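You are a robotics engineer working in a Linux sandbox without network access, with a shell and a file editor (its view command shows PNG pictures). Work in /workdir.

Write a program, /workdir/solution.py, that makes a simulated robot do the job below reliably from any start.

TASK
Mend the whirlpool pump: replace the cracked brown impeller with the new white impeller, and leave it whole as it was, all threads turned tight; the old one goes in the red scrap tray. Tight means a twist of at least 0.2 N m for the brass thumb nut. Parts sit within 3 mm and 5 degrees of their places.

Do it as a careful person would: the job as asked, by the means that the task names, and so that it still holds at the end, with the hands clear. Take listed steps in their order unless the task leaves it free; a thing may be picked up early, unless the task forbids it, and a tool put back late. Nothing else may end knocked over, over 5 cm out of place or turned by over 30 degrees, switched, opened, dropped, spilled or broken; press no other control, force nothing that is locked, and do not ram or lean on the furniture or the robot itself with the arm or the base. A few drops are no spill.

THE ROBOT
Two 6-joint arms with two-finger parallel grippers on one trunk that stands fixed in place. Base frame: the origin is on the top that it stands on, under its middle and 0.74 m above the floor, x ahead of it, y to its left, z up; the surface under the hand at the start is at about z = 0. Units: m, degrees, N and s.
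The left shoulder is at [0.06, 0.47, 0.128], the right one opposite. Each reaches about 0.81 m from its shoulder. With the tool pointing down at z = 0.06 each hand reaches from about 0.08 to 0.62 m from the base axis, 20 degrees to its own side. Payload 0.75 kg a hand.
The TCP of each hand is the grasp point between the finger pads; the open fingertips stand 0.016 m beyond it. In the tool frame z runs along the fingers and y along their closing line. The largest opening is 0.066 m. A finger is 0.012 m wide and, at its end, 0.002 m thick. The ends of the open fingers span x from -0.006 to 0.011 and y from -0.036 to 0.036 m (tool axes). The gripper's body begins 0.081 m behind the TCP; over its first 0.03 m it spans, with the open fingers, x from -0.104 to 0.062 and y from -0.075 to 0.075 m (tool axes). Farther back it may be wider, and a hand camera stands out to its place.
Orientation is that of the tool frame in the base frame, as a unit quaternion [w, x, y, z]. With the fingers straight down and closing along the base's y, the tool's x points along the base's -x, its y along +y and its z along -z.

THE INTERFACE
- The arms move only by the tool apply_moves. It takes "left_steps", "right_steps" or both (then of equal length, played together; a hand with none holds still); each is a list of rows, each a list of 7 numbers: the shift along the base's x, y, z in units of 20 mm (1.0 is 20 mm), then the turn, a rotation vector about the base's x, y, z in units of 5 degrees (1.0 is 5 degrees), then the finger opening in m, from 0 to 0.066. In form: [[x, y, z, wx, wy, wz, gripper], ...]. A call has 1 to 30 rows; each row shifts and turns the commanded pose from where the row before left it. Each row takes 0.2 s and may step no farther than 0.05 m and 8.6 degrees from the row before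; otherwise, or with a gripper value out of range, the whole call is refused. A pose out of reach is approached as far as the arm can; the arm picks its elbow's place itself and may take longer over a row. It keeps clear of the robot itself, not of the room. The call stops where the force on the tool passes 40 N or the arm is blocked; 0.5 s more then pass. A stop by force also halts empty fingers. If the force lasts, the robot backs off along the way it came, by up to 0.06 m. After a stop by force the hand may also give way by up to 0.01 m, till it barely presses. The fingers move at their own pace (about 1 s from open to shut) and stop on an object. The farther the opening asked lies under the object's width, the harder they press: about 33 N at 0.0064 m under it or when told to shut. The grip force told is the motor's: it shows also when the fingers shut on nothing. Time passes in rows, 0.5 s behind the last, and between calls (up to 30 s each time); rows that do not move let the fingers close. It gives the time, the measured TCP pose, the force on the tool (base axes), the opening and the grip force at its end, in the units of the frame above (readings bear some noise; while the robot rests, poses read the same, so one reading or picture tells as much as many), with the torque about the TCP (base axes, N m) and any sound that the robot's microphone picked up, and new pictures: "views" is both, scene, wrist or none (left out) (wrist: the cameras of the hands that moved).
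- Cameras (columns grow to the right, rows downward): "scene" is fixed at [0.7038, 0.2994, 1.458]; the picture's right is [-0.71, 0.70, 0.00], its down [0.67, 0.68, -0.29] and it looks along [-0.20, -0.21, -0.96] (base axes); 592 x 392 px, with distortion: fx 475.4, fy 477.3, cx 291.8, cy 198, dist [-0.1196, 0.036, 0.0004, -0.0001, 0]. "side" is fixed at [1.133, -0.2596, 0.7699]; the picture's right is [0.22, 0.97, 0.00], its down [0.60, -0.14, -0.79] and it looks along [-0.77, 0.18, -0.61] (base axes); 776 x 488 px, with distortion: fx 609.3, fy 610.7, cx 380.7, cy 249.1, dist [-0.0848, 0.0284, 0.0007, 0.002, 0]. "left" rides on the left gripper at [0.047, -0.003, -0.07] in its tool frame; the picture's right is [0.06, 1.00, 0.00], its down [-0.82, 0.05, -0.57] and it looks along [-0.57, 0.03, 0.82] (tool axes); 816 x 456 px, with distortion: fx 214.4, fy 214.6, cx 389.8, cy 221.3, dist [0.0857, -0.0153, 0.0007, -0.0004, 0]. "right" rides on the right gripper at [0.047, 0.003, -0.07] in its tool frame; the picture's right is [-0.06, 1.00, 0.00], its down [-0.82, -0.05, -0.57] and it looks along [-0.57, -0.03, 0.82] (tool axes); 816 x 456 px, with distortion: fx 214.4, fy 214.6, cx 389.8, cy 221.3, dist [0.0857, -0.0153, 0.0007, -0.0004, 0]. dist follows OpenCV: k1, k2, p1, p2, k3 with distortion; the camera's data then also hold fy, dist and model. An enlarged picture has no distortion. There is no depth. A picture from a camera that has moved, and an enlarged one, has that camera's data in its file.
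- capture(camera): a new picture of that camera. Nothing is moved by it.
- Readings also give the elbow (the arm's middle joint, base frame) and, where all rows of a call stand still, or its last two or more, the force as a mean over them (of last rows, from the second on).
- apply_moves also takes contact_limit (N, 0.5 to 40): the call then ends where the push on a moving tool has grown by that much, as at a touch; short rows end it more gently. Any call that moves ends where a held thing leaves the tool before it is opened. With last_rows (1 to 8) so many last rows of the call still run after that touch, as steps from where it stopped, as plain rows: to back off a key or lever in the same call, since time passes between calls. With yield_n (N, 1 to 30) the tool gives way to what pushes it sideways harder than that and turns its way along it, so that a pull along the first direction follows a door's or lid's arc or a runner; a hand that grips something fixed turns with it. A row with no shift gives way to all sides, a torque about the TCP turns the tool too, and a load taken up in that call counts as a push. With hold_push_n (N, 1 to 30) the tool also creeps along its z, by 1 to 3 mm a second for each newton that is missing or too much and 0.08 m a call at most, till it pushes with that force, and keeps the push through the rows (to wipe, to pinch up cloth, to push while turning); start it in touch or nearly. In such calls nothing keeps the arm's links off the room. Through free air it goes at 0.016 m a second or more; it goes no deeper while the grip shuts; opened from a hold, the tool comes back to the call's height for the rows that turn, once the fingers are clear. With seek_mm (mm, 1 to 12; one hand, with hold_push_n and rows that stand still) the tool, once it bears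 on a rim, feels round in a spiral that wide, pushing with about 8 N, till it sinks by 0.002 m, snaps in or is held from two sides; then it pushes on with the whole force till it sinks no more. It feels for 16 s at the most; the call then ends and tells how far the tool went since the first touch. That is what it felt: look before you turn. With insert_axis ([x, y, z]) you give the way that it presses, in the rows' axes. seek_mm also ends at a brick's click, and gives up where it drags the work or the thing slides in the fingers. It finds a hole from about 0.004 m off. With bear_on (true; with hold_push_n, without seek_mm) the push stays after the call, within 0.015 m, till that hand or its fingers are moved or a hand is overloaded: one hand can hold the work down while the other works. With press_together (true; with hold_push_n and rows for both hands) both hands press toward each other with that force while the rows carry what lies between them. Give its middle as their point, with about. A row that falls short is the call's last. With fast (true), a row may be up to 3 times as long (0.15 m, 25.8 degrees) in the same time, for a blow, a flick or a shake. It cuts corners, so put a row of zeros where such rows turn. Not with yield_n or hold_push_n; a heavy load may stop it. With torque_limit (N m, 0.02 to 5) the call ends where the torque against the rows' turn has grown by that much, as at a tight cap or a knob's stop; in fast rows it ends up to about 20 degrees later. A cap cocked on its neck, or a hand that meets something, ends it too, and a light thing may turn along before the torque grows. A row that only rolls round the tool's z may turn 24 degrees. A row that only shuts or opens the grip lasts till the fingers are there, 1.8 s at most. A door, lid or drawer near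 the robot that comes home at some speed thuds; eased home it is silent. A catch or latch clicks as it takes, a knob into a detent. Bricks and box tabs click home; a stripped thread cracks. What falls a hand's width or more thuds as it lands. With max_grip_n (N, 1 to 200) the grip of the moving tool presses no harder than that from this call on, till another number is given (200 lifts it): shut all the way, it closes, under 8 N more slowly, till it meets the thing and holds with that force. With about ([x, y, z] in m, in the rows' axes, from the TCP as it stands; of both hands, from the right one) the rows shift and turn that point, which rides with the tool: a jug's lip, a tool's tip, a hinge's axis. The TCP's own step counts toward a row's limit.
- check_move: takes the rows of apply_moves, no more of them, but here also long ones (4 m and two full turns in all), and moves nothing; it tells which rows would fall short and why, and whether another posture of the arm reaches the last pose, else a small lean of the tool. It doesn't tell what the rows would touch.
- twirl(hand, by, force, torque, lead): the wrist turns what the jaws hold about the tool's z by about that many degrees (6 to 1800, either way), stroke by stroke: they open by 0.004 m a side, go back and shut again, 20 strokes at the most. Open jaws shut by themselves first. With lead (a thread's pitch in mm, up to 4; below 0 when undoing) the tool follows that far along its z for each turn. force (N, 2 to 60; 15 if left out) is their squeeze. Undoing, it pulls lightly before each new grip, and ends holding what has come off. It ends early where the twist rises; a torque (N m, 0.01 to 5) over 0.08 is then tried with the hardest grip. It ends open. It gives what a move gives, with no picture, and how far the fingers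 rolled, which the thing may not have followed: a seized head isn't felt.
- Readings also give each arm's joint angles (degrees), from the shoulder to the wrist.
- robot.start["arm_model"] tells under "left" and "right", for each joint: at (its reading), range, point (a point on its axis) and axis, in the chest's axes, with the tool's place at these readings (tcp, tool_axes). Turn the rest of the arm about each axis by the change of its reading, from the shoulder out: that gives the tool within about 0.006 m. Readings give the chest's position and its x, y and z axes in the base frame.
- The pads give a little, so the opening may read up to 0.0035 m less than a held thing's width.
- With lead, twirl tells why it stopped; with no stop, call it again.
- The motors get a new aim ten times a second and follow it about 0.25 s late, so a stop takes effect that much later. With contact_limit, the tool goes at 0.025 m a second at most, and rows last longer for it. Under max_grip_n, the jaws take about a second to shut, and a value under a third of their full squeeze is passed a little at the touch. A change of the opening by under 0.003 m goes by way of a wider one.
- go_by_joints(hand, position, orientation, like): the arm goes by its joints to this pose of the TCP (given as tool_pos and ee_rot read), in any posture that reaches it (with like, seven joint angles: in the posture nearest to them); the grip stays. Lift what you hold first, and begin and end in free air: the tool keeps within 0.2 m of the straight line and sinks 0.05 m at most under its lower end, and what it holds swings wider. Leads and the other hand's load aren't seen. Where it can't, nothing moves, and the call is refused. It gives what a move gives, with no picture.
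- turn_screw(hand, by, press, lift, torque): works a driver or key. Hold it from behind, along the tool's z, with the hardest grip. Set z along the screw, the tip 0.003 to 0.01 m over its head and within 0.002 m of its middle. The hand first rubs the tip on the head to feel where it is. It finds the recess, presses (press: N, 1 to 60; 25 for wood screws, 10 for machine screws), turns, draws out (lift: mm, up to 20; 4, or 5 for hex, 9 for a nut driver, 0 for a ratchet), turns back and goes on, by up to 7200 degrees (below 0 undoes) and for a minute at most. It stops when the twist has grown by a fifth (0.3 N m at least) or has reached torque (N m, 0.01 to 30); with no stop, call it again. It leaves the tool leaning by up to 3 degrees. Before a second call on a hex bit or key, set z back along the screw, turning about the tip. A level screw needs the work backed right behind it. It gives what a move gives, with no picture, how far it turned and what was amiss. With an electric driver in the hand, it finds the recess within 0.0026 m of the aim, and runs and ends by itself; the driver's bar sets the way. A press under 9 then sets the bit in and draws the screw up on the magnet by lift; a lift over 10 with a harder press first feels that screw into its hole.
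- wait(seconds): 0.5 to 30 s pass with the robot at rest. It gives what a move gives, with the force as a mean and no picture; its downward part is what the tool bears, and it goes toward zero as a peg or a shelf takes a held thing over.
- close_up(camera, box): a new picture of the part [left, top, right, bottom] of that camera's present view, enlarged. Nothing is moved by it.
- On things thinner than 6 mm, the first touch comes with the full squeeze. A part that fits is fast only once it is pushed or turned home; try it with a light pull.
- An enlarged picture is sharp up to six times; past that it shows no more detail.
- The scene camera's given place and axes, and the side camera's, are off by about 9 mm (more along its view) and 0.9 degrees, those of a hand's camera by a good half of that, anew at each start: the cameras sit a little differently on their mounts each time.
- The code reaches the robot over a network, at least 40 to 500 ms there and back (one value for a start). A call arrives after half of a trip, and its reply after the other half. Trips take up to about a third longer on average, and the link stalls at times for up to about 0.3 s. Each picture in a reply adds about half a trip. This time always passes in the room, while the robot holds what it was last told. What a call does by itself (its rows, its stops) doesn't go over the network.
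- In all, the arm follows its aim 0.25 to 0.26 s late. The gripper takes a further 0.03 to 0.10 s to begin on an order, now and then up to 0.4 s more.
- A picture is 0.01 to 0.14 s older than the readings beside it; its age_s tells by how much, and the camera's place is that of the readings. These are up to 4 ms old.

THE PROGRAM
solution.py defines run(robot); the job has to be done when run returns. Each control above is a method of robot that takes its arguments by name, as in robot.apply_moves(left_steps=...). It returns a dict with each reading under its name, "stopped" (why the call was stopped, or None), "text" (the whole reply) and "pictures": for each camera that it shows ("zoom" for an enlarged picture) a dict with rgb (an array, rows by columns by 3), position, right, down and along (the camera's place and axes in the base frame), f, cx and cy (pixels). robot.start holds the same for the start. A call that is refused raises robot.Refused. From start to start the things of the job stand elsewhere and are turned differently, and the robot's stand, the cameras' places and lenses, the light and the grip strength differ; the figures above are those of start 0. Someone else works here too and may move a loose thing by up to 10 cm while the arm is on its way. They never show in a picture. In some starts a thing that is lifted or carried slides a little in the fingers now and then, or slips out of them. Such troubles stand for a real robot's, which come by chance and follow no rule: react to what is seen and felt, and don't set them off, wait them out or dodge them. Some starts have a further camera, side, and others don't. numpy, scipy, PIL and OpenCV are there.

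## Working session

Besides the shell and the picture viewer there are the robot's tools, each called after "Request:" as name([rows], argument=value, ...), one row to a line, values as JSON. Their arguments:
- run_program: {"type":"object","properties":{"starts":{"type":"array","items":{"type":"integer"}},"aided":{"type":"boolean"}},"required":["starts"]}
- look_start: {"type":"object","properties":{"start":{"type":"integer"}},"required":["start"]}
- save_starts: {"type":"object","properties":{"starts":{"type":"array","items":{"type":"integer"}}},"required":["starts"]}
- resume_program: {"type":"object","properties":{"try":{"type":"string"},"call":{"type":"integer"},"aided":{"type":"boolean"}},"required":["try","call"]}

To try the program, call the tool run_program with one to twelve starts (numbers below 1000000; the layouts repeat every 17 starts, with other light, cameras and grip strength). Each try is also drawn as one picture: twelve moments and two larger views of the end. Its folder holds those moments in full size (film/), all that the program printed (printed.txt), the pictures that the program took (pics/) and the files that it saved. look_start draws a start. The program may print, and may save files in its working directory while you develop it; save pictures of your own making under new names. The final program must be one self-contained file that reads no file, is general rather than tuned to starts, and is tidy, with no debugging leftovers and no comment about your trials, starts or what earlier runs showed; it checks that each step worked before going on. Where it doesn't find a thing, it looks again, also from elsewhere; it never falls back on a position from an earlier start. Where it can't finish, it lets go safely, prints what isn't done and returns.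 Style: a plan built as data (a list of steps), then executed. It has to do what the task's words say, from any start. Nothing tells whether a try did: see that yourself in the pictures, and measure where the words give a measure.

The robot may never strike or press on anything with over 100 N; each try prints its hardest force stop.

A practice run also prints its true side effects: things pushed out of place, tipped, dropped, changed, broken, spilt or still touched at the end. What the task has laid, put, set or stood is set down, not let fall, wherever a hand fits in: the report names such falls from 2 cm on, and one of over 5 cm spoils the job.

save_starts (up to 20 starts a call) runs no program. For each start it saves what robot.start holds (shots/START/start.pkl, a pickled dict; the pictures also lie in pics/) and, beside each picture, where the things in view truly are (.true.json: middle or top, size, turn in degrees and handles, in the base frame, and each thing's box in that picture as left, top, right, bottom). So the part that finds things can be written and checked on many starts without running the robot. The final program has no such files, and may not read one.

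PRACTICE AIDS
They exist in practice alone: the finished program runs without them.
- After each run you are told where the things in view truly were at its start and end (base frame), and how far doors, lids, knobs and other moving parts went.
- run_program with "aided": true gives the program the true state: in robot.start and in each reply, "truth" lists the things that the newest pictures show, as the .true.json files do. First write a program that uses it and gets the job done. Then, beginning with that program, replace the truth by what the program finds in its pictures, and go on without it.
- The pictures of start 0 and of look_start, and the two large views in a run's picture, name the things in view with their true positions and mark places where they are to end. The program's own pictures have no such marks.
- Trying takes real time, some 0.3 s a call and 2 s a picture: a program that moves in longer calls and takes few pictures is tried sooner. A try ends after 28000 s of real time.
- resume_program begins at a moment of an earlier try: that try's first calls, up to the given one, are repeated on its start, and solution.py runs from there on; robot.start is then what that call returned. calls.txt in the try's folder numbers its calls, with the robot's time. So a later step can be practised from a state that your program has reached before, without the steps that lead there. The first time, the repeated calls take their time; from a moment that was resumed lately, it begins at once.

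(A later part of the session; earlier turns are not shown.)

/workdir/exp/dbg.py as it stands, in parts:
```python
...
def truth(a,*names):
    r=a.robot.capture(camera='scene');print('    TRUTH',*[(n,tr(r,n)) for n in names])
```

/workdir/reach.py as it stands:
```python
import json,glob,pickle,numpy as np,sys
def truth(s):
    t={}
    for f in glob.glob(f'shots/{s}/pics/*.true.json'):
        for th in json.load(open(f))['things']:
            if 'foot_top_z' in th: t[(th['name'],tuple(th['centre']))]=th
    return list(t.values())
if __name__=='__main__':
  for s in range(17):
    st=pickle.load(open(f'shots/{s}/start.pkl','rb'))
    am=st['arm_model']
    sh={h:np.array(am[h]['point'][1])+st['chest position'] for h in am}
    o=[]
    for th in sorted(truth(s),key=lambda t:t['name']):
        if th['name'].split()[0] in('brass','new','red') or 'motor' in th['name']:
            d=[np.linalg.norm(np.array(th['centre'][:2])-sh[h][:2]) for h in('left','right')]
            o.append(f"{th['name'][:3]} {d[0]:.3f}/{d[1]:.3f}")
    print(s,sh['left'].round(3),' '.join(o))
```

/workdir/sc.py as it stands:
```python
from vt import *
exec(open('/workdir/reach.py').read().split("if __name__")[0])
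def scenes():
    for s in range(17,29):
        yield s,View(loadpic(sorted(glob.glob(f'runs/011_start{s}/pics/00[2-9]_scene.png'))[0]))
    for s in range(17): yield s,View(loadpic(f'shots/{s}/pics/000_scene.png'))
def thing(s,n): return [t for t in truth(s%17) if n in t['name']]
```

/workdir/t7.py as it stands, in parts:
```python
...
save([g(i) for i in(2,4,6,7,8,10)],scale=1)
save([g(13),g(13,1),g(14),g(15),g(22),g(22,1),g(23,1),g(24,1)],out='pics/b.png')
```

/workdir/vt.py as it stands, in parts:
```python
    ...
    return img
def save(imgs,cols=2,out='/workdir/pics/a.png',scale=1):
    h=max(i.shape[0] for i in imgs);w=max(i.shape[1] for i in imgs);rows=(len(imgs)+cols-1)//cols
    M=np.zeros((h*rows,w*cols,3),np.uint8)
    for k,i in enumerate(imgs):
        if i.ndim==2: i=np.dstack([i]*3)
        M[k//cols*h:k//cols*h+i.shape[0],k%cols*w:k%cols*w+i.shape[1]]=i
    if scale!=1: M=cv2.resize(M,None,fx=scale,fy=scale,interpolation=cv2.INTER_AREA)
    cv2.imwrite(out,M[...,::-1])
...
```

View /workdir/start0/pics/000_side.png

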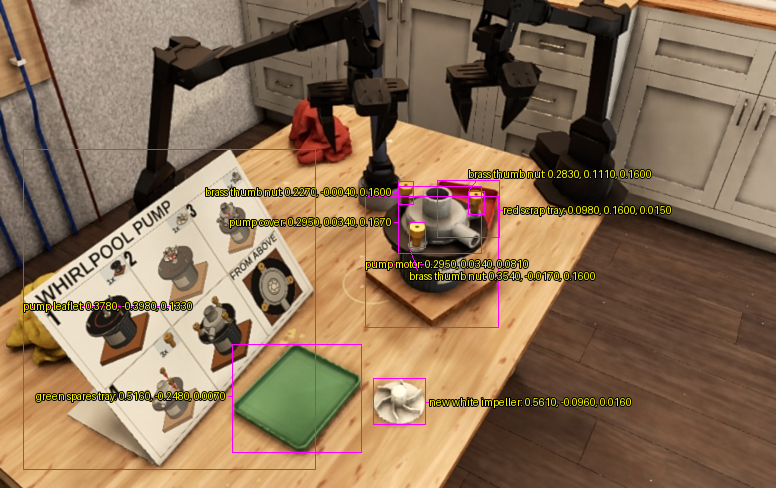

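View /workdir/start0/pics/000_scene.png

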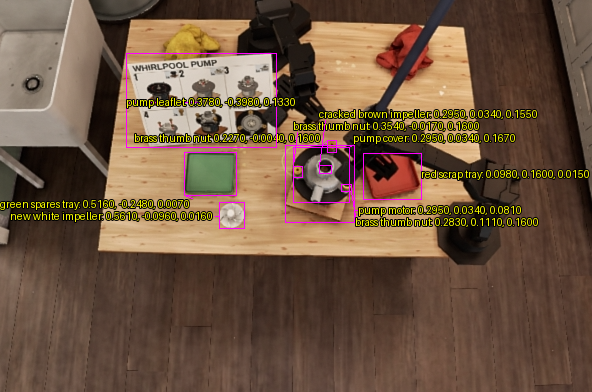

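```bash
cd /workdir && export OMP_NUM_THREADS=1 && cat > t11.py <<'EOF'
from sc import *
ims=[]
for s,v in scenes():
    if s>=17 or s>=12:
        im=v.rgb.copy(); im=cv2.resize(im,(560,370)); cv2.putText(im,str(s%17),(5,25),0,1,(255,255,0),2); ims.append(im)
save(ims[:9],3,'pics/a.png'); save(ims[9:],3,'pics/b.png')
for s in range(17):
    o=[]
    for t in sorted(truth(s),key=lambda t:t['name']):
        if 'nut' in t['name'] or 'cover' in t['name'] or 'brown' in t['name']: continue
        o.append(f"{t['name'][:9]} {np.round(t['centre'],3).tolist()} {t.get('yaw')}")
    print(s,' | '.join(o))
EOF
python3 t11.py
```

```text
0 green spa [0.516, -0.248, 0.007] 135.0 | new white [0.561, -0.096, 0.016] -178.0 | pump leaf [0.378, -0.398, 0.133] 140.0 | pump moto [0.295, 0.034, 0.081] 119.0 | red scrap [0.098, 0.16, 0.015] 150.0
1 green spa [0.469, -0.146, 0.007] 129.0 | new white [0.489, -0.131, 0.02] -72.0 | pump leaf [0.368, -0.354, 0.133] 128.0 | pump moto [0.313, 0.068, 0.081] 121.0 | red scrap [0.067, 0.193, 0.015] 126.0
2 new white [0.404, 0.173, 0.016] 73.0 | pump leaf [0.428, -0.406, 0.133] 140.0 | pump moto [0.277, -0.017, 0.081] 147.0 | red scrap [0.063, 0.2, 0.015] 169.0
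3 green spa [0.516, -0.248, 0.007] 135.0 | new white [0.475, -0.101, 0.016] 38.0 | pump leaf [0.435, -0.459, 0.133] 129.0 | pump moto [0.242, -0.046, 0.081] -170.0 | red scrap [0.066, 0.158, 0.015] 151.0
4 green spa [0.195, 0.293, 0.007] -88.0 | new white [0.192, 0.267, 0.02] -64.0 | pump leaf [0.395, 0.332, 0.133] -88.0 | pump moto [0.166, 0.075, 0.081] -94.0 | red scrap [0.208, -0.276, 0.015] -77.0
5 green spa [0.516, -0.177, 0.007] 135.0 | new white [0.515, -0.139, 0.02] -85.0 | pump leaf [0.403, -0.331, 0.133] 136.0 | pump moto [0.379, 0.065, 0.081] 125.0 | red scrap [0.049, 0.231, 0.015] 141.0
6 green spa [0.523, -0.248, 0.007] 132.0 | new white [0.424, -0.154, 0.016] 90.0 | pump leaf [0.395, -0.428, 0.133] 130.0 | pump moto [0.177, -0.076, 0.081] 140.0
7 green spa [0.535, -0.271, 0.007] 127.0 | new white [0.488, -0.08, 0.016] -160.0 | pump leaf [0.373, -0.451, 0.133] 131.0 | pump moto [0.32, 0.042, 0.081] 97.0 | red scrap [0.089, 0.145, 0.015] 129.0
8 green spa [0.516, -0.248, 0.007] 135.0 | new white [0.486, -0.253, 0.02] -139.0 | pump leaf [0.428, -0.457, 0.133] 142.0 | pump moto [0.301, -0.052, 0.081] -178.0 | red scrap [0.104, 0.15, 0.015] 154.0
9 green spa [0.524, -0.21, 0.007] 129.0 | new white [0.517, -0.246, 0.02] -14.0 | pump leaf [0.414, -0.407, 0.133] 129.0 | pump moto [0.234, -0.069, 0.081] 177.0
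10 green spa [0.521, -0.176, 0.007] 132.0 | new white [0.513, -0.134, 0.02] -141.0 | pump leaf [0.443, -0.39, 0.133] 134.0 | pump moto [0.337, 0.067, 0.081] 112.0 | red scrap [0.041, 0.21, 0.015] 156.0
11 green spa [0.497, -0.167, 0.007] 129.0 | new white [0.49, -0.197, 0.02] 172.0 | pump leaf [0.385, -0.379, 0.133] 139.0 | pump moto [0.253, 0.021, 0.081] 107.0 | red scrap [0.07, 0.239, 0.015] 103.0
12 green spa [0.222, 0.369, 0.007] -98.0 | new white [0.241, 0.181, 0.016] 150.0 | pump leaf [0.426, 0.373, 0.133] -88.0 | pump moto [0.176, -0.008, 0.081] -76.0 | red scrap [0.217, -0.238, 0.015] -82.0
13 green spa [0.525, -0.188, 0.007] 149.0 | new white [0.472, -0.052, 0.016] -157.0 | pump leaf [0.386, -0.376, 0.133] 138.0 | pump moto [0.191, -0.05, 0.081] 123.0 | red scrap [0.089, 0.254, 0.015] 137.0
14 green spa [0.511, -0.254, 0.007] 134.0 | new white [0.561, -0.07, 0.016] 133.0 | pump leaf [0.395, -0.424, 0.133] 140.0 | pump moto [0.174, -0.099, 0.081] 126.0 | red scrap [0.383, 0.039, 0.015] 138.0
15 green spa [0.236, 0.345, 0.007] -97.0 | new white [0.261, 0.325, 0.02] -167.0 | pump leaf [0.449, 0.38, 0.133] -93.0 | pump moto [0.217, -0.006, 0.081] -51.0 | red scrap [0.25, -0.247, 0.015] -93.0
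16 green spa [0.514, -0.182, 0.007] 139.0 | new white [0.508, -0.018, 0.016] -156.0 | pump leaf [0.448, -0.39, 0.133] 135.0 | pump moto [0.26, -0.054, 0.081] 176.0 | red scrap [0.05, 0.215, 0.015] 104.0
```

View /workdir/pics/a.png

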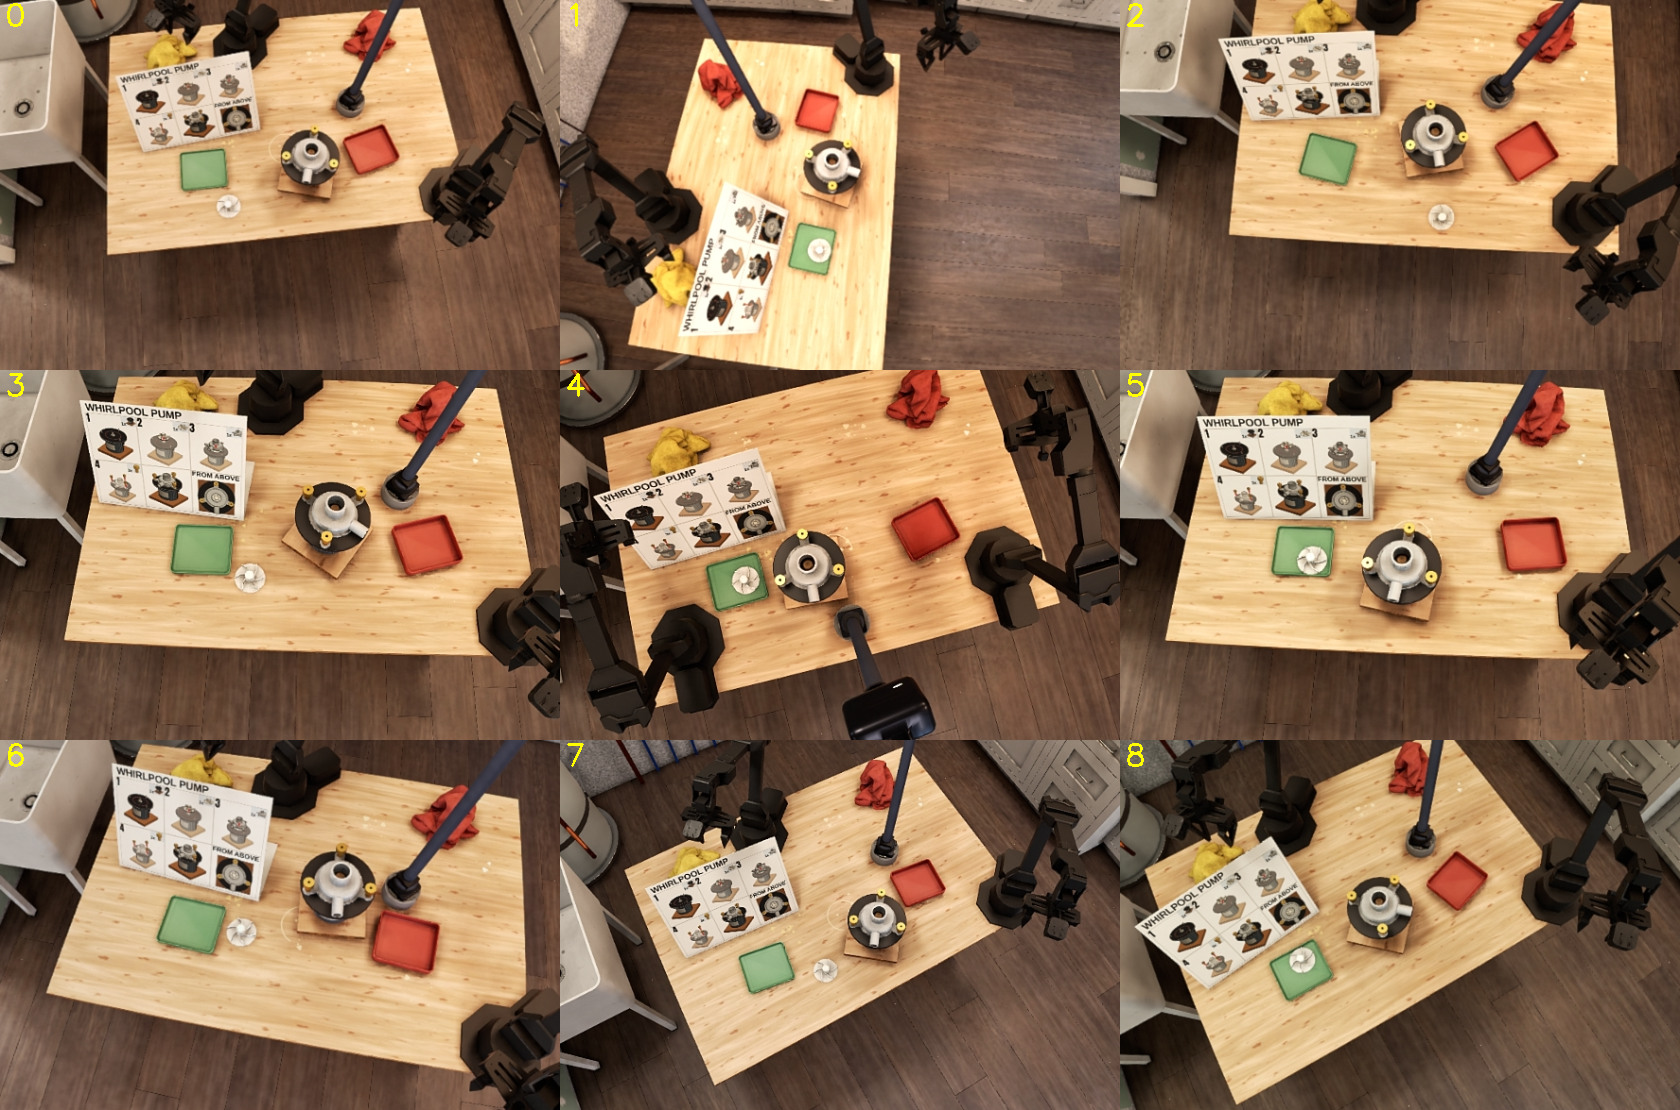

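View /workdir/pics/b.png

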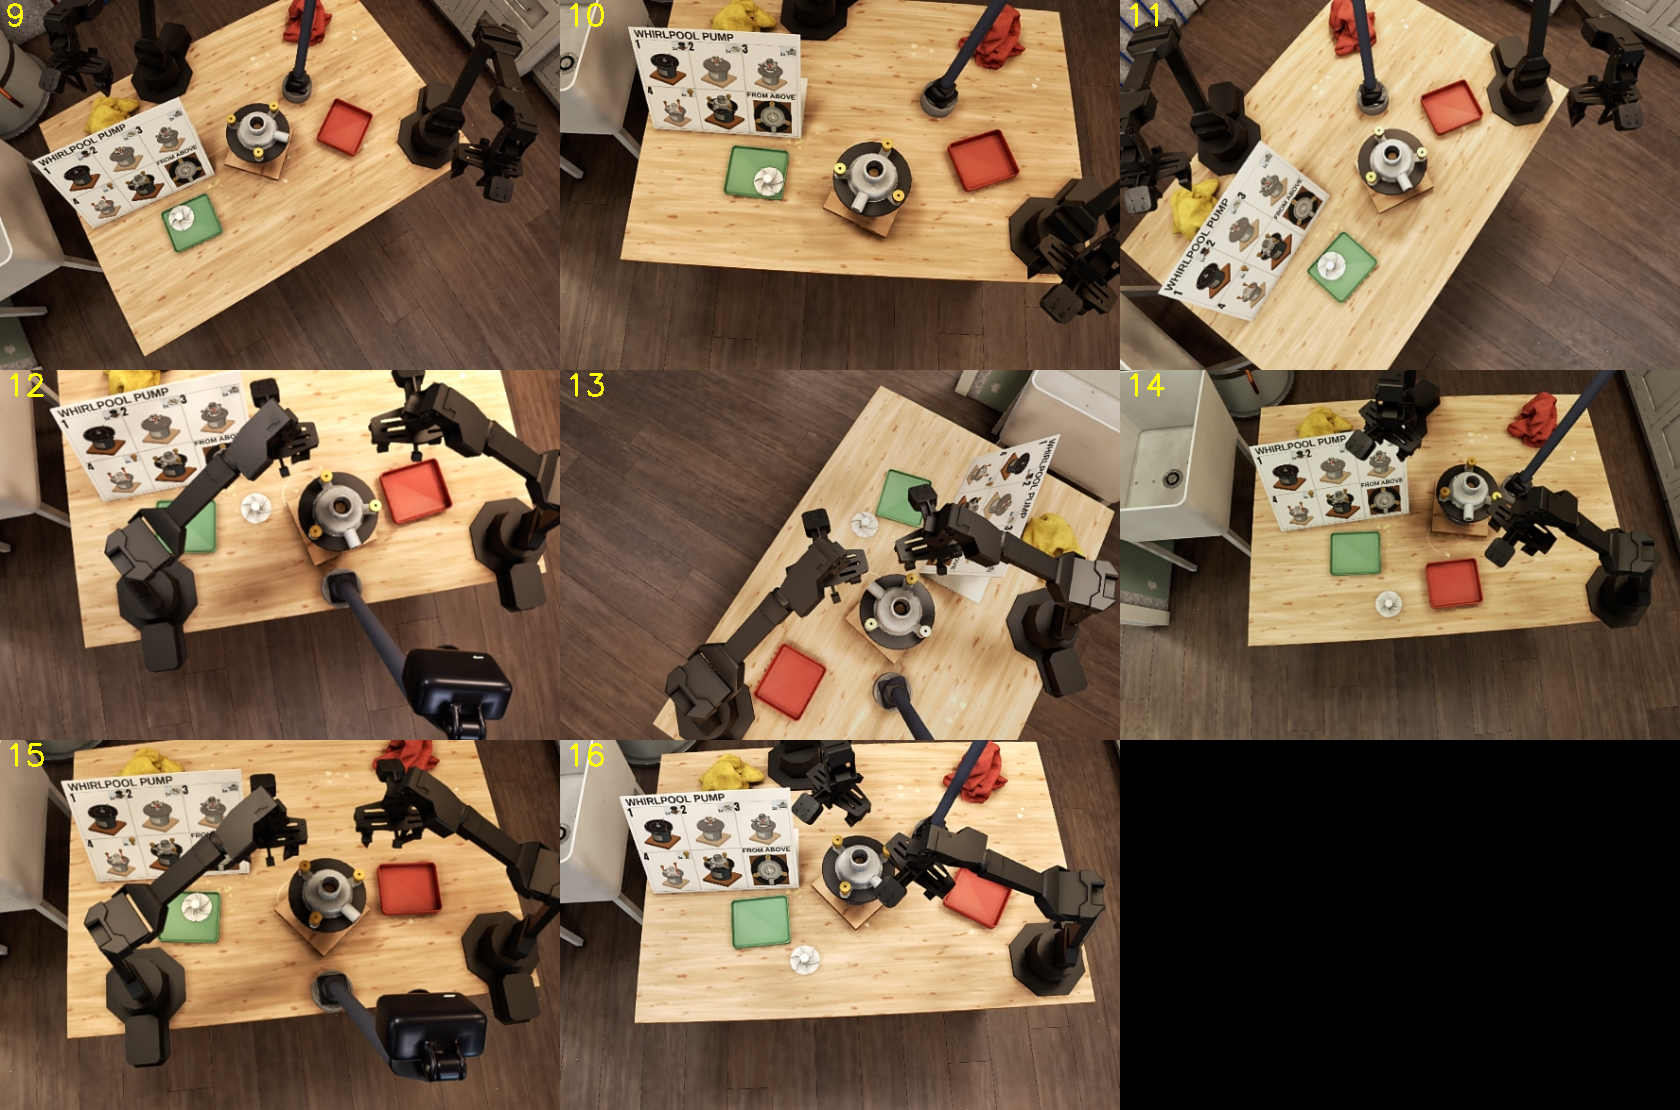

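```bash
cd /workdir && grep -E "^(above|lower|open|lift|grip) " runs/010_start0/printed.txt | cut -c1-170 | head -28; echo; grep -E "^(back|first|stroke|more|open|pressed|== |-- )|part in pump" runs/015_start0/printed.txt | cut -c1-190 | tail -32; echo;  grep -E "^(back|first|stroke|more|open|pressed|== |-- )" runs/016_start0/printed.txt | cut -c1-190 | tail -42
```

```text
grip     l t 170.0 p [286.8 115.2 182.6] lag [-0.8  2.7  0. ] [ 0.2  0.9 -0.1] w 0.0262 F [-1.7, 4.1, 0.1] T [0.12, -0.03, 0.03] 
lift     l t 171.7 p [286.3 116.1 184.9] lag [-1.3  3.6 -3.7] [0.4 1.1 0. ] w 0.0262 F [-4.8, 8.0, -7.2] T [-0.17, -0.24, -0.06] 
lift     l t 173.3 p [286.5 115.2 191.4] lag [-1.1  2.7 -3.2] [0.4 1.1 0. ] w 0.0262 F [-5.4, 8.5, -7.5] T [-0.13, -0.21, 0.0] 
lift     l t 174.9 p [286.2 115.7 195.9] lag [-1.4  3.2 -4.7] [0.6 1.2 0. ] w 0.0262 F [-4.7, 7.3, -7.3] T [-0.19, -0.22, 0.01] 
lift     l t 176.5 p [286.8 114.9 203.2] lag [-0.8  2.4 -3.4] [0.4 1.1 0. ] w 0.0262 F [-5.9, 10.2, -6.3] T [-0.19, -0.22, 0.0] 
above    l t 183.1 p [239.1 311.3  54.5] lag [-0.9  1.3  7. ] [-1.1  0.4 -0.3] w 0.0262 F [1.0, -0.8, 3.5] T [0.07, 0.18, 0.06] 
lower    l t 184.3 p [239.4 311.1  51.7] lag [-0.6  1.1  7.2] [-1.   0.5 -0.3] w 0.0262 F [0.7, -1.7, 4.7] T [0.13, 0.25, 0.09] 
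lower    l t 185.4 p [239.5 311.1  48.2] lag [-0.5  1.1  6.7] [-1.   0.5 -0.3] w 0.0262 F [1.2, -1.8, 5.1] T [0.13, 0.27, 0.07] 
lower    l t 186.5 p [239.3 311.5  44.9] lag [-0.7  1.5  6.4] [-1.   0.5 -0.2] w 0.0262 F [1.1, -1.1, 4.8] T [0.08, 0.2, 0.07] 
lower    l t 187.7 p [239.6 311.   42.5] lag [-0.4  1.   7. ] [-1.1  0.4 -0.2] w 0.0262 F [1.2, 0.1, 5.4] T [0.11, 0.21, 0.07] 
lower    l t 188.8 p [239.2 311.5  38.9] lag [-0.8  1.5  6.4] [-1.   0.5 -0.2] w 0.0262 F [0.8, -0.5, 4.9] T [0.08, 0.25, 0.05] 
lower    l t 190.0 p [239.4 310.9  36.2] lag [-0.6  0.9  6.7] [-1.   0.5 -0.2] w 0.0262 F [0.8, -0.8, 4.4] T [0.12, 0.24, 0.05] 
lower    l t 191.2 p [239.8 310.5  35.8] lag [-0.2  0.5  9.3] [-1.3  0.2 -0.2] w 0.0262 F [-0.5, -0.2, 20.1] T [0.15, 0.26, 0.04] 
open     l t 192.5 p [239.5 311.8  32.8] lag [-0.5  1.8  6.3] [-0.8  0.1  0.1] w 0.04 F [0.6, 1.1, 3.0] T [-0.07, -0.16, -0.04] 
grip     l t 493.4 p [357.8 -12.4 182.8] lag [  0.2   0.8 -17.2] [1.5 1.8 0.1] w 0.0265 F [7.8, -11.7, 0.1] T [0.14, 0.24, -0.01] 
lift     l t 494.9 p [357.9 -12.2 188. ] lag [  0.3   1.  -18. ] [1.5 1.7 0.1] w 0.0264 F [-1.0, 3.3, -7.6] T [-0.24, -0.08, -0.01] 
lift     l t 496.5 p [357.8 -12.4 197. ] lag [  0.2   0.8 -15. ] [1.2 1.5 0.1] w 0.0264 F [-3.7, 6.0, -8.3] T [-0.19, -0.13, -0.02] 
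lift     l t 498.2 p [357.8 -12.5 206.5] lag [  0.2   0.7 -11.5] [ 0.9  1.3 -0.1] w 0.0264 F [-3.8, 3.8, -5.1] T [-0.18, -0.22, 0.08] 
lift     l t 499.7 p [357.5 -11.9 214.6] lag [-0.1  1.3 -9.4] [ 0.9  1.2 -0.2] w 0.0264 F [-6.9, 12.0, -8.1] T [-0.14, -0.27, 0.03] 
above    l t 506.9 p [218.6 251.6  55.1] lag [-1.4  1.6  6.1] [-0.6  0.6 -0.1] w 0.0264 F [1.1, -0.3, 4.0] T [0.03, 0.15, 0.06] 
lower    l t 508.0 p [219.4 251.1  51.6] lag [-0.6  1.1  5.6] [-0.6  0.6  0.2] w 0.0264 F [1.8, -0.2, 5.0] T [0.16, 0.2, 0.07] 
lower    l t 509.2 p [219.1 250.8  48.7] lag [-0.9  0.8  5.7] [-0.6  0.5  0.2] w 0.0264 F [1.2, -0.3, 4.4] T [0.15, 0.21, 0.09] 
lower    l t 510.4 p [219.2 251.1  45.8] lag [-0.8  1.1  5.8] [-0.5  0.5  0.2] w 0.0264 F [1.7, -0.2, 4.1] T [0.18, 0.18, 0.07] 
lower    l t 511.5 p [219.3 250.6  42.6] lag [-0.7  0.6  5.6] [-0.7  0.4  0.2] w 0.0264 F [1.4, -1.2, 4.4] T [0.16, 0.19, 0.09] 
lower    l t 512.6 p [219.3 250.7  39.6] lag [-0.7  0.7  5.6] [-0.5  0.5  0.1] w 0.0264 F [0.9, -0.9, 4.2] T [0.21, 0.21, 0.04] 
lower    l t 513.8 p [219.2 250.2  36.9] lag [-0.8  0.2  5.9] [-0.7  0.6 -0.1] w 0.0264 F [1.2, -1.0, 5.5] T [0.17, 0.21, 0.07] 
lower    l t 515.0 p [220.4 248.8  36.6] lag [ 0.4 -1.2  8.6] [-1.2  0.2  0. ] w 0.0265 F [-0.3, 0.5, 13.0] T [0.21, 0.27, 0.06] 
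open     l t 516.4 p [219.4 250.5  33.6] lag [-0.6  0.5  5.6] [-0.8  0.5 -0.1] w 0.0398 F [0.6, -0.7, 3.5] T [-0.04, -0.14, -0.06] 

       part in pump [ 1.   1.  54.5] yaw -0.4 ax [-0.4  0.1]
== impeller
-- off 0.003
       part in pump [ 2.   0.2 50. ] yaw 0.1 ax [-0.2  0.1]
       part in pump [ 1.7  1.1 29.5] yaw -0.1 ax [ 0.2 -0.1]
pressed  l t 771.6 p [297.6  39.2 175.8] lag [ 0.9 -0.7  0.4] [ 0.2 -0.2 -0.3] w 0.0229 F [4.3, -7.3, 6.0] T [0.24, 0.05, 0.02] 
       part in pump [0.5 0.2 7.6] yaw 0.2 ax [-0.1 -0.1]
       part in pump [ 0.  -0.1  4.2] yaw 0.3 ax [0.  0.1]
-- off 0.002
       part in pump [ 2.4 -0.  45.8] yaw -0.0 ax [-0.6  0.1]
       part in pump [ 1.1  1.4 29.7] yaw -0.1 ax [ 0.  -0.5]
pressed  l t 787.6 p [297.5  39.3 173.7] lag [ 2.4  1.1 -7.4] [0.8 0.4 0. ] w 0.0229 F [4.7, -9.5, 4.6] T [0.26, 0.03, -0.01] 
       part in pump [0.4 0.3 6.1] yaw 0.2 ax [-0.3 -0.4]
-- off 0
       part in pump [ 3.2  1.3 54.4] yaw -0.0 ax [-0.4 -0.2]
       part in pump [-1.5  0.5 31.3] yaw 0.0 ax [ 0.5 -0.5]
pressed  l t 799.1 p [298.1  38.8 171.7] lag [ 1.7  2.1 -0.5] [0.7 0.2 0.2] w 0.0229 F [4.5, -6.3, 15.0] T [0.21, 0.1, -0.02]  heard: snap
       part in pump [ 0.  -0.1  4.3] yaw 0.4 ax [-0.3 -0.1]
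       part in pump [ 0.  -0.1  4.1] yaw 0.5 ax [ 0.3 -0.1]
== cover
       part in pump [ 302.3  281.7 -107.6] yaw -56.0 ax [0.9 1.7]

pressed  l t 755.1 p [298.9  37.7 185.2] lag [ 2.4  0.2 -0.2] [ 0.2 -0.  -0.4] w 0.0492 F [7.3, -11.8, 16.0] T [0.27, 0.31, -0.04] 
-- off 0
pressed  l t 768.0 p [298.5  36.6 185.1] lag [ 2.2  1.  -1.3] [ 0.3  0.1 -0.1] w 0.0492 F [8.0, -11.8, 16.0] T [0.29, 0.23, -0.04] 
== nut 0
-- off 0.002
pressed  l t 809.0 p [231.3  -3.5 189.8] lag [ 2.2 -1.2  4.9] [-0.6 -0.3  0.3] w 0.0262 F [5.5, -15.9, 20.0] T [0.23, 0.21, -0.05] 
-- off 0.0012
pressed  l t 848.0 p [229.8  -0.7 178.8] lag [ 1.7  1.5 -2.7] [0.9 0.2 0.2] w 0.0258 F [5.1, -12.3, 14.3] T [0.33, 0.09, 0.01] 
-- off 0
pressed  l t 867.4 p [229.8  -0.9 179.1] lag [ 1.2  0.6 -2.2] [0.9 0.1 0.2] w 0.0258 F [5.3, -14.9, 15.7] T [0.33, 0.05, 0.02] 
back     l t 871.2 p [233.9   0.9 177.4] lag [ 5.3  2.4 -3.9] [ 1.   0.1 -0.6] w 0.0252 F [5.9, -8.4, 11.6] T [0.05, 0.16, -0.2] 
first    l t 874.2 p [224.6   1.  175.1] lag [-4.   2.5 -6.2] [1.7 0.5 0.2] w 0.0233 F [1.8, -7.3, 13.6] T [0.22, 0.07, 0.11] 
stroke0  l t 888.1 p [227.1  -0.9 170.9] lag [ -1.5   0.6 -10.4] [1.7 0.3 0.5] w 0.0225 F [1.1, -3.0, 2.4] T [0.13, -0.15, 0.02] 
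stroke1  l t 899.7 p [228.3  -1.6 169.8] lag [ -0.3  -0.1 -11.5] [1.5 0.3 0.5] w 0.0224 F [3.9, -8.9, 3.9] T [0.44, -0.17, 0.07] 
stroke2  l t 911.9 p [228.   -1.3 168.7] lag [ -0.6   0.2 -12.6] [1.8 0.4 0.5] w 0.0223 F [-0.3, 2.0, 0.3] T [0.27, -0.03, 0.01] 
stroke3  l t 923.8 p [228.3  -1.8 167.3] lag [ -0.3  -0.3 -14. ] [1.7 0.3 0.6] w 0.0221 F [-3.4, 8.1, -3.0] T [0.41, -0.02, 0.01] 
stroke4  l t 935.5 p [228.6  -2.  167.3] lag [  0.   -0.5 -14. ] [1.6 0.4 0.6] w 0.0222 F [1.8, -4.9, 0.4] T [0.46, -0.13, 0.07] 
stroke5  l t 947.5 p [228.6  -1.8 167.2] lag [  0.   -0.3 -14.1] [1.6 0.2 0.6] w 0.0227 F [3.7, -11.2, 0.8] T [0.34, -0.16, 0.02] 
stroke6  l t 958.8 p [226.9  -0.9 166.6] lag [0. 0. 0.] [0. 0. 0.] w 0.0224 F [-2.0, 8.0, 0.2] T [-0.47, 0.13, -0.38] stopped in row 13 (left hand): the torque grew by the amount asked; the 
more     l t 960.5 p [226.9  -0.9 166.6] lag [0. 0. 0.] [ 0.2 -0.3  3.7] w 0.0224 F [-2.6, 6.5, 0.7] T [-0.24, -0.35, 0.2] 
more     l t 961.9 p [226.7  -0.9 166.6] lag [-0.2  0.   0. ] [ 0.2 -0.5  5.2] w 0.0224 F [-2.0, 3.4, 0.0] T [-0.28, -0.21, 0.43] 
more     l t 963.1 p [226.7  -0.9 166.6] lag [-0.2  0.   0. ] [ 0.2 -0.6  5.6] w 0.0224 F [-0.6, 0.0, 0.5] T [0.03, -0.01, 0.5] 
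more     l t 964.4 p [226.7  -0.9 166.5] lag [-0.2  0.  -0.1] [ 0.2 -0.5  5.8] w 0.0224 F [-3.8, 8.2, 0.9] T [0.02, -0.21, 0.49] 
more     l t 965.6 p [226.8  -0.9 166.5] lag [-0.1  0.  -0.1] [ 0.1 -0.4  6.2] w 0.0224 F [-0.9, -1.5, 1.1] T [0.14, 0.07, 0.61] 
more     l t 967.0 p [227.1  -1.  166.4] lag [ 0.2 -0.1 -0.2] [ 0.1 -0.3  5.9] w 0.0228 F [2.4, -8.1, 7.8] T [0.27, 0.02, 0.56] 
more     l t 968.3 p [227.3  -1.1 166.3] lag [ 0.4 -0.2 -0.3] [ 0.1 -0.4  6.6] w 0.0229 F [-5.5, 13.3, -1.0] T [0.07, -0.05, 0.65] 
more     l t 969.4 p [227.8  -1.3 166.1] lag [ 0.9 -0.4 -0.5] [-0.  -0.2  6.1] w 0.0228 F [-1.8, 0.3, 0.3] T [0.38, -0.16, 0.56] 
open     l t 972.3 p [227.4  -0.1 166.3] lag [ 0.5  0.8 -0.3] [0.3 0.4 2.6] w 0.0377 F [-4.8, 13.2, -5.8] T [-0.24, -0.05, 0.02] 
== nut 2
-- off 0
pressed  l t 1008.1 p [347.2  11.2 179.1] lag [-42.2 121.7  47.5] [ 1.2 -1.4  3.6] w 0.0262 F [14.7, -21.2, 11.3] T [0.18, 0.18, 0.01] 
first    l t 1020.8 p [340.6  10.3 180.3] lag [-48.8 120.8  48.7] [0.3 1.9 2.9] w 0.0 F [-12.1, 17.6, -7.6] T [-0.13, -0.13, 0.02] 
stroke0  l t 1033.5 p [341.   10.  180.6] lag [-48.4 120.5  49. ] [0.3 1.7 2.8] w 0.0 F [-10.7, 15.0, -5.5] T [-0.09, -0.14, 0.0] 
stroke1  l t 1045.1 p [340.4   9.8 180.6] lag [-49.  120.3  49. ] [0.3 1.9 3.1] w 0.0 F [-4.4, 7.8, -2.0] T [0.1, -0.04, 0.03] 
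stroke2  l t 1056.7 p [340.9  10.3 180.3] lag [-48.5 120.8  48.7] [0.3 1.7 3.1] w 0.0001 F [-7.2, 10.9, -3.5] T [0.04, -0.05, 0.01] 
stroke3  l t 1068.0 p [341.   10.2 180.4] lag [-48.4 120.7  48.8] [0.4 1.7 3.1] w 0.0 F [-12.4, 19.6, -7.6] T [-0.1, -0.18, 0.04] 
stroke4  l t 1080.0 p [340.9  10.  180.6] lag [-48.5 120.5  49. ] [0.3 1.6 3.2] w 0.0 F [-13.2, 20.3, -8.7] T [-0.17, -0.17, 0.01] 
stroke5  l t 1091.7 p [340.8   9.9 181.2] lag [-48.6 120.4  49.6] [0.1 1.8 3.3] w 0.0 F [-12.2, 19.0, -7.1] T [-0.1, -0.18, 0.03] 
stroke6  l t 1103.4 p [340.6  10.5 180.6] lag [-48.8 121.   49. ] [0.3 1.7 2.8] w 0.0 F [-8.0, 12.4, -4.5] T [0.01, -0.08, 0.01] 
stroke7  l t 1114.9 p [340.7   9.4 180. ] lag [-48.7 119.9  48.4] [0.4 1.8 3.2] w 0.0 F [-0.6, 1.2, 1.8] T [0.27, -0.01, 0.08] 
stroke8  l t 1126.9 p [340.5  10.1 180.7] lag [-48.9 120.6  49.1] [0.3 1.7 3.2] w 0.0003 F [-9.5, 14.1, -4.4] T [0.07, -0.08, 0.01] 
open     l t 1131.1 p [340.7  10.1 178.1] lag [-48.7 120.6  46.5] [0.3 1.7 3.2] w 0.0381 F [9.3, -16.0, 6.5] T [0.26, 0.08, 0.03] 
```

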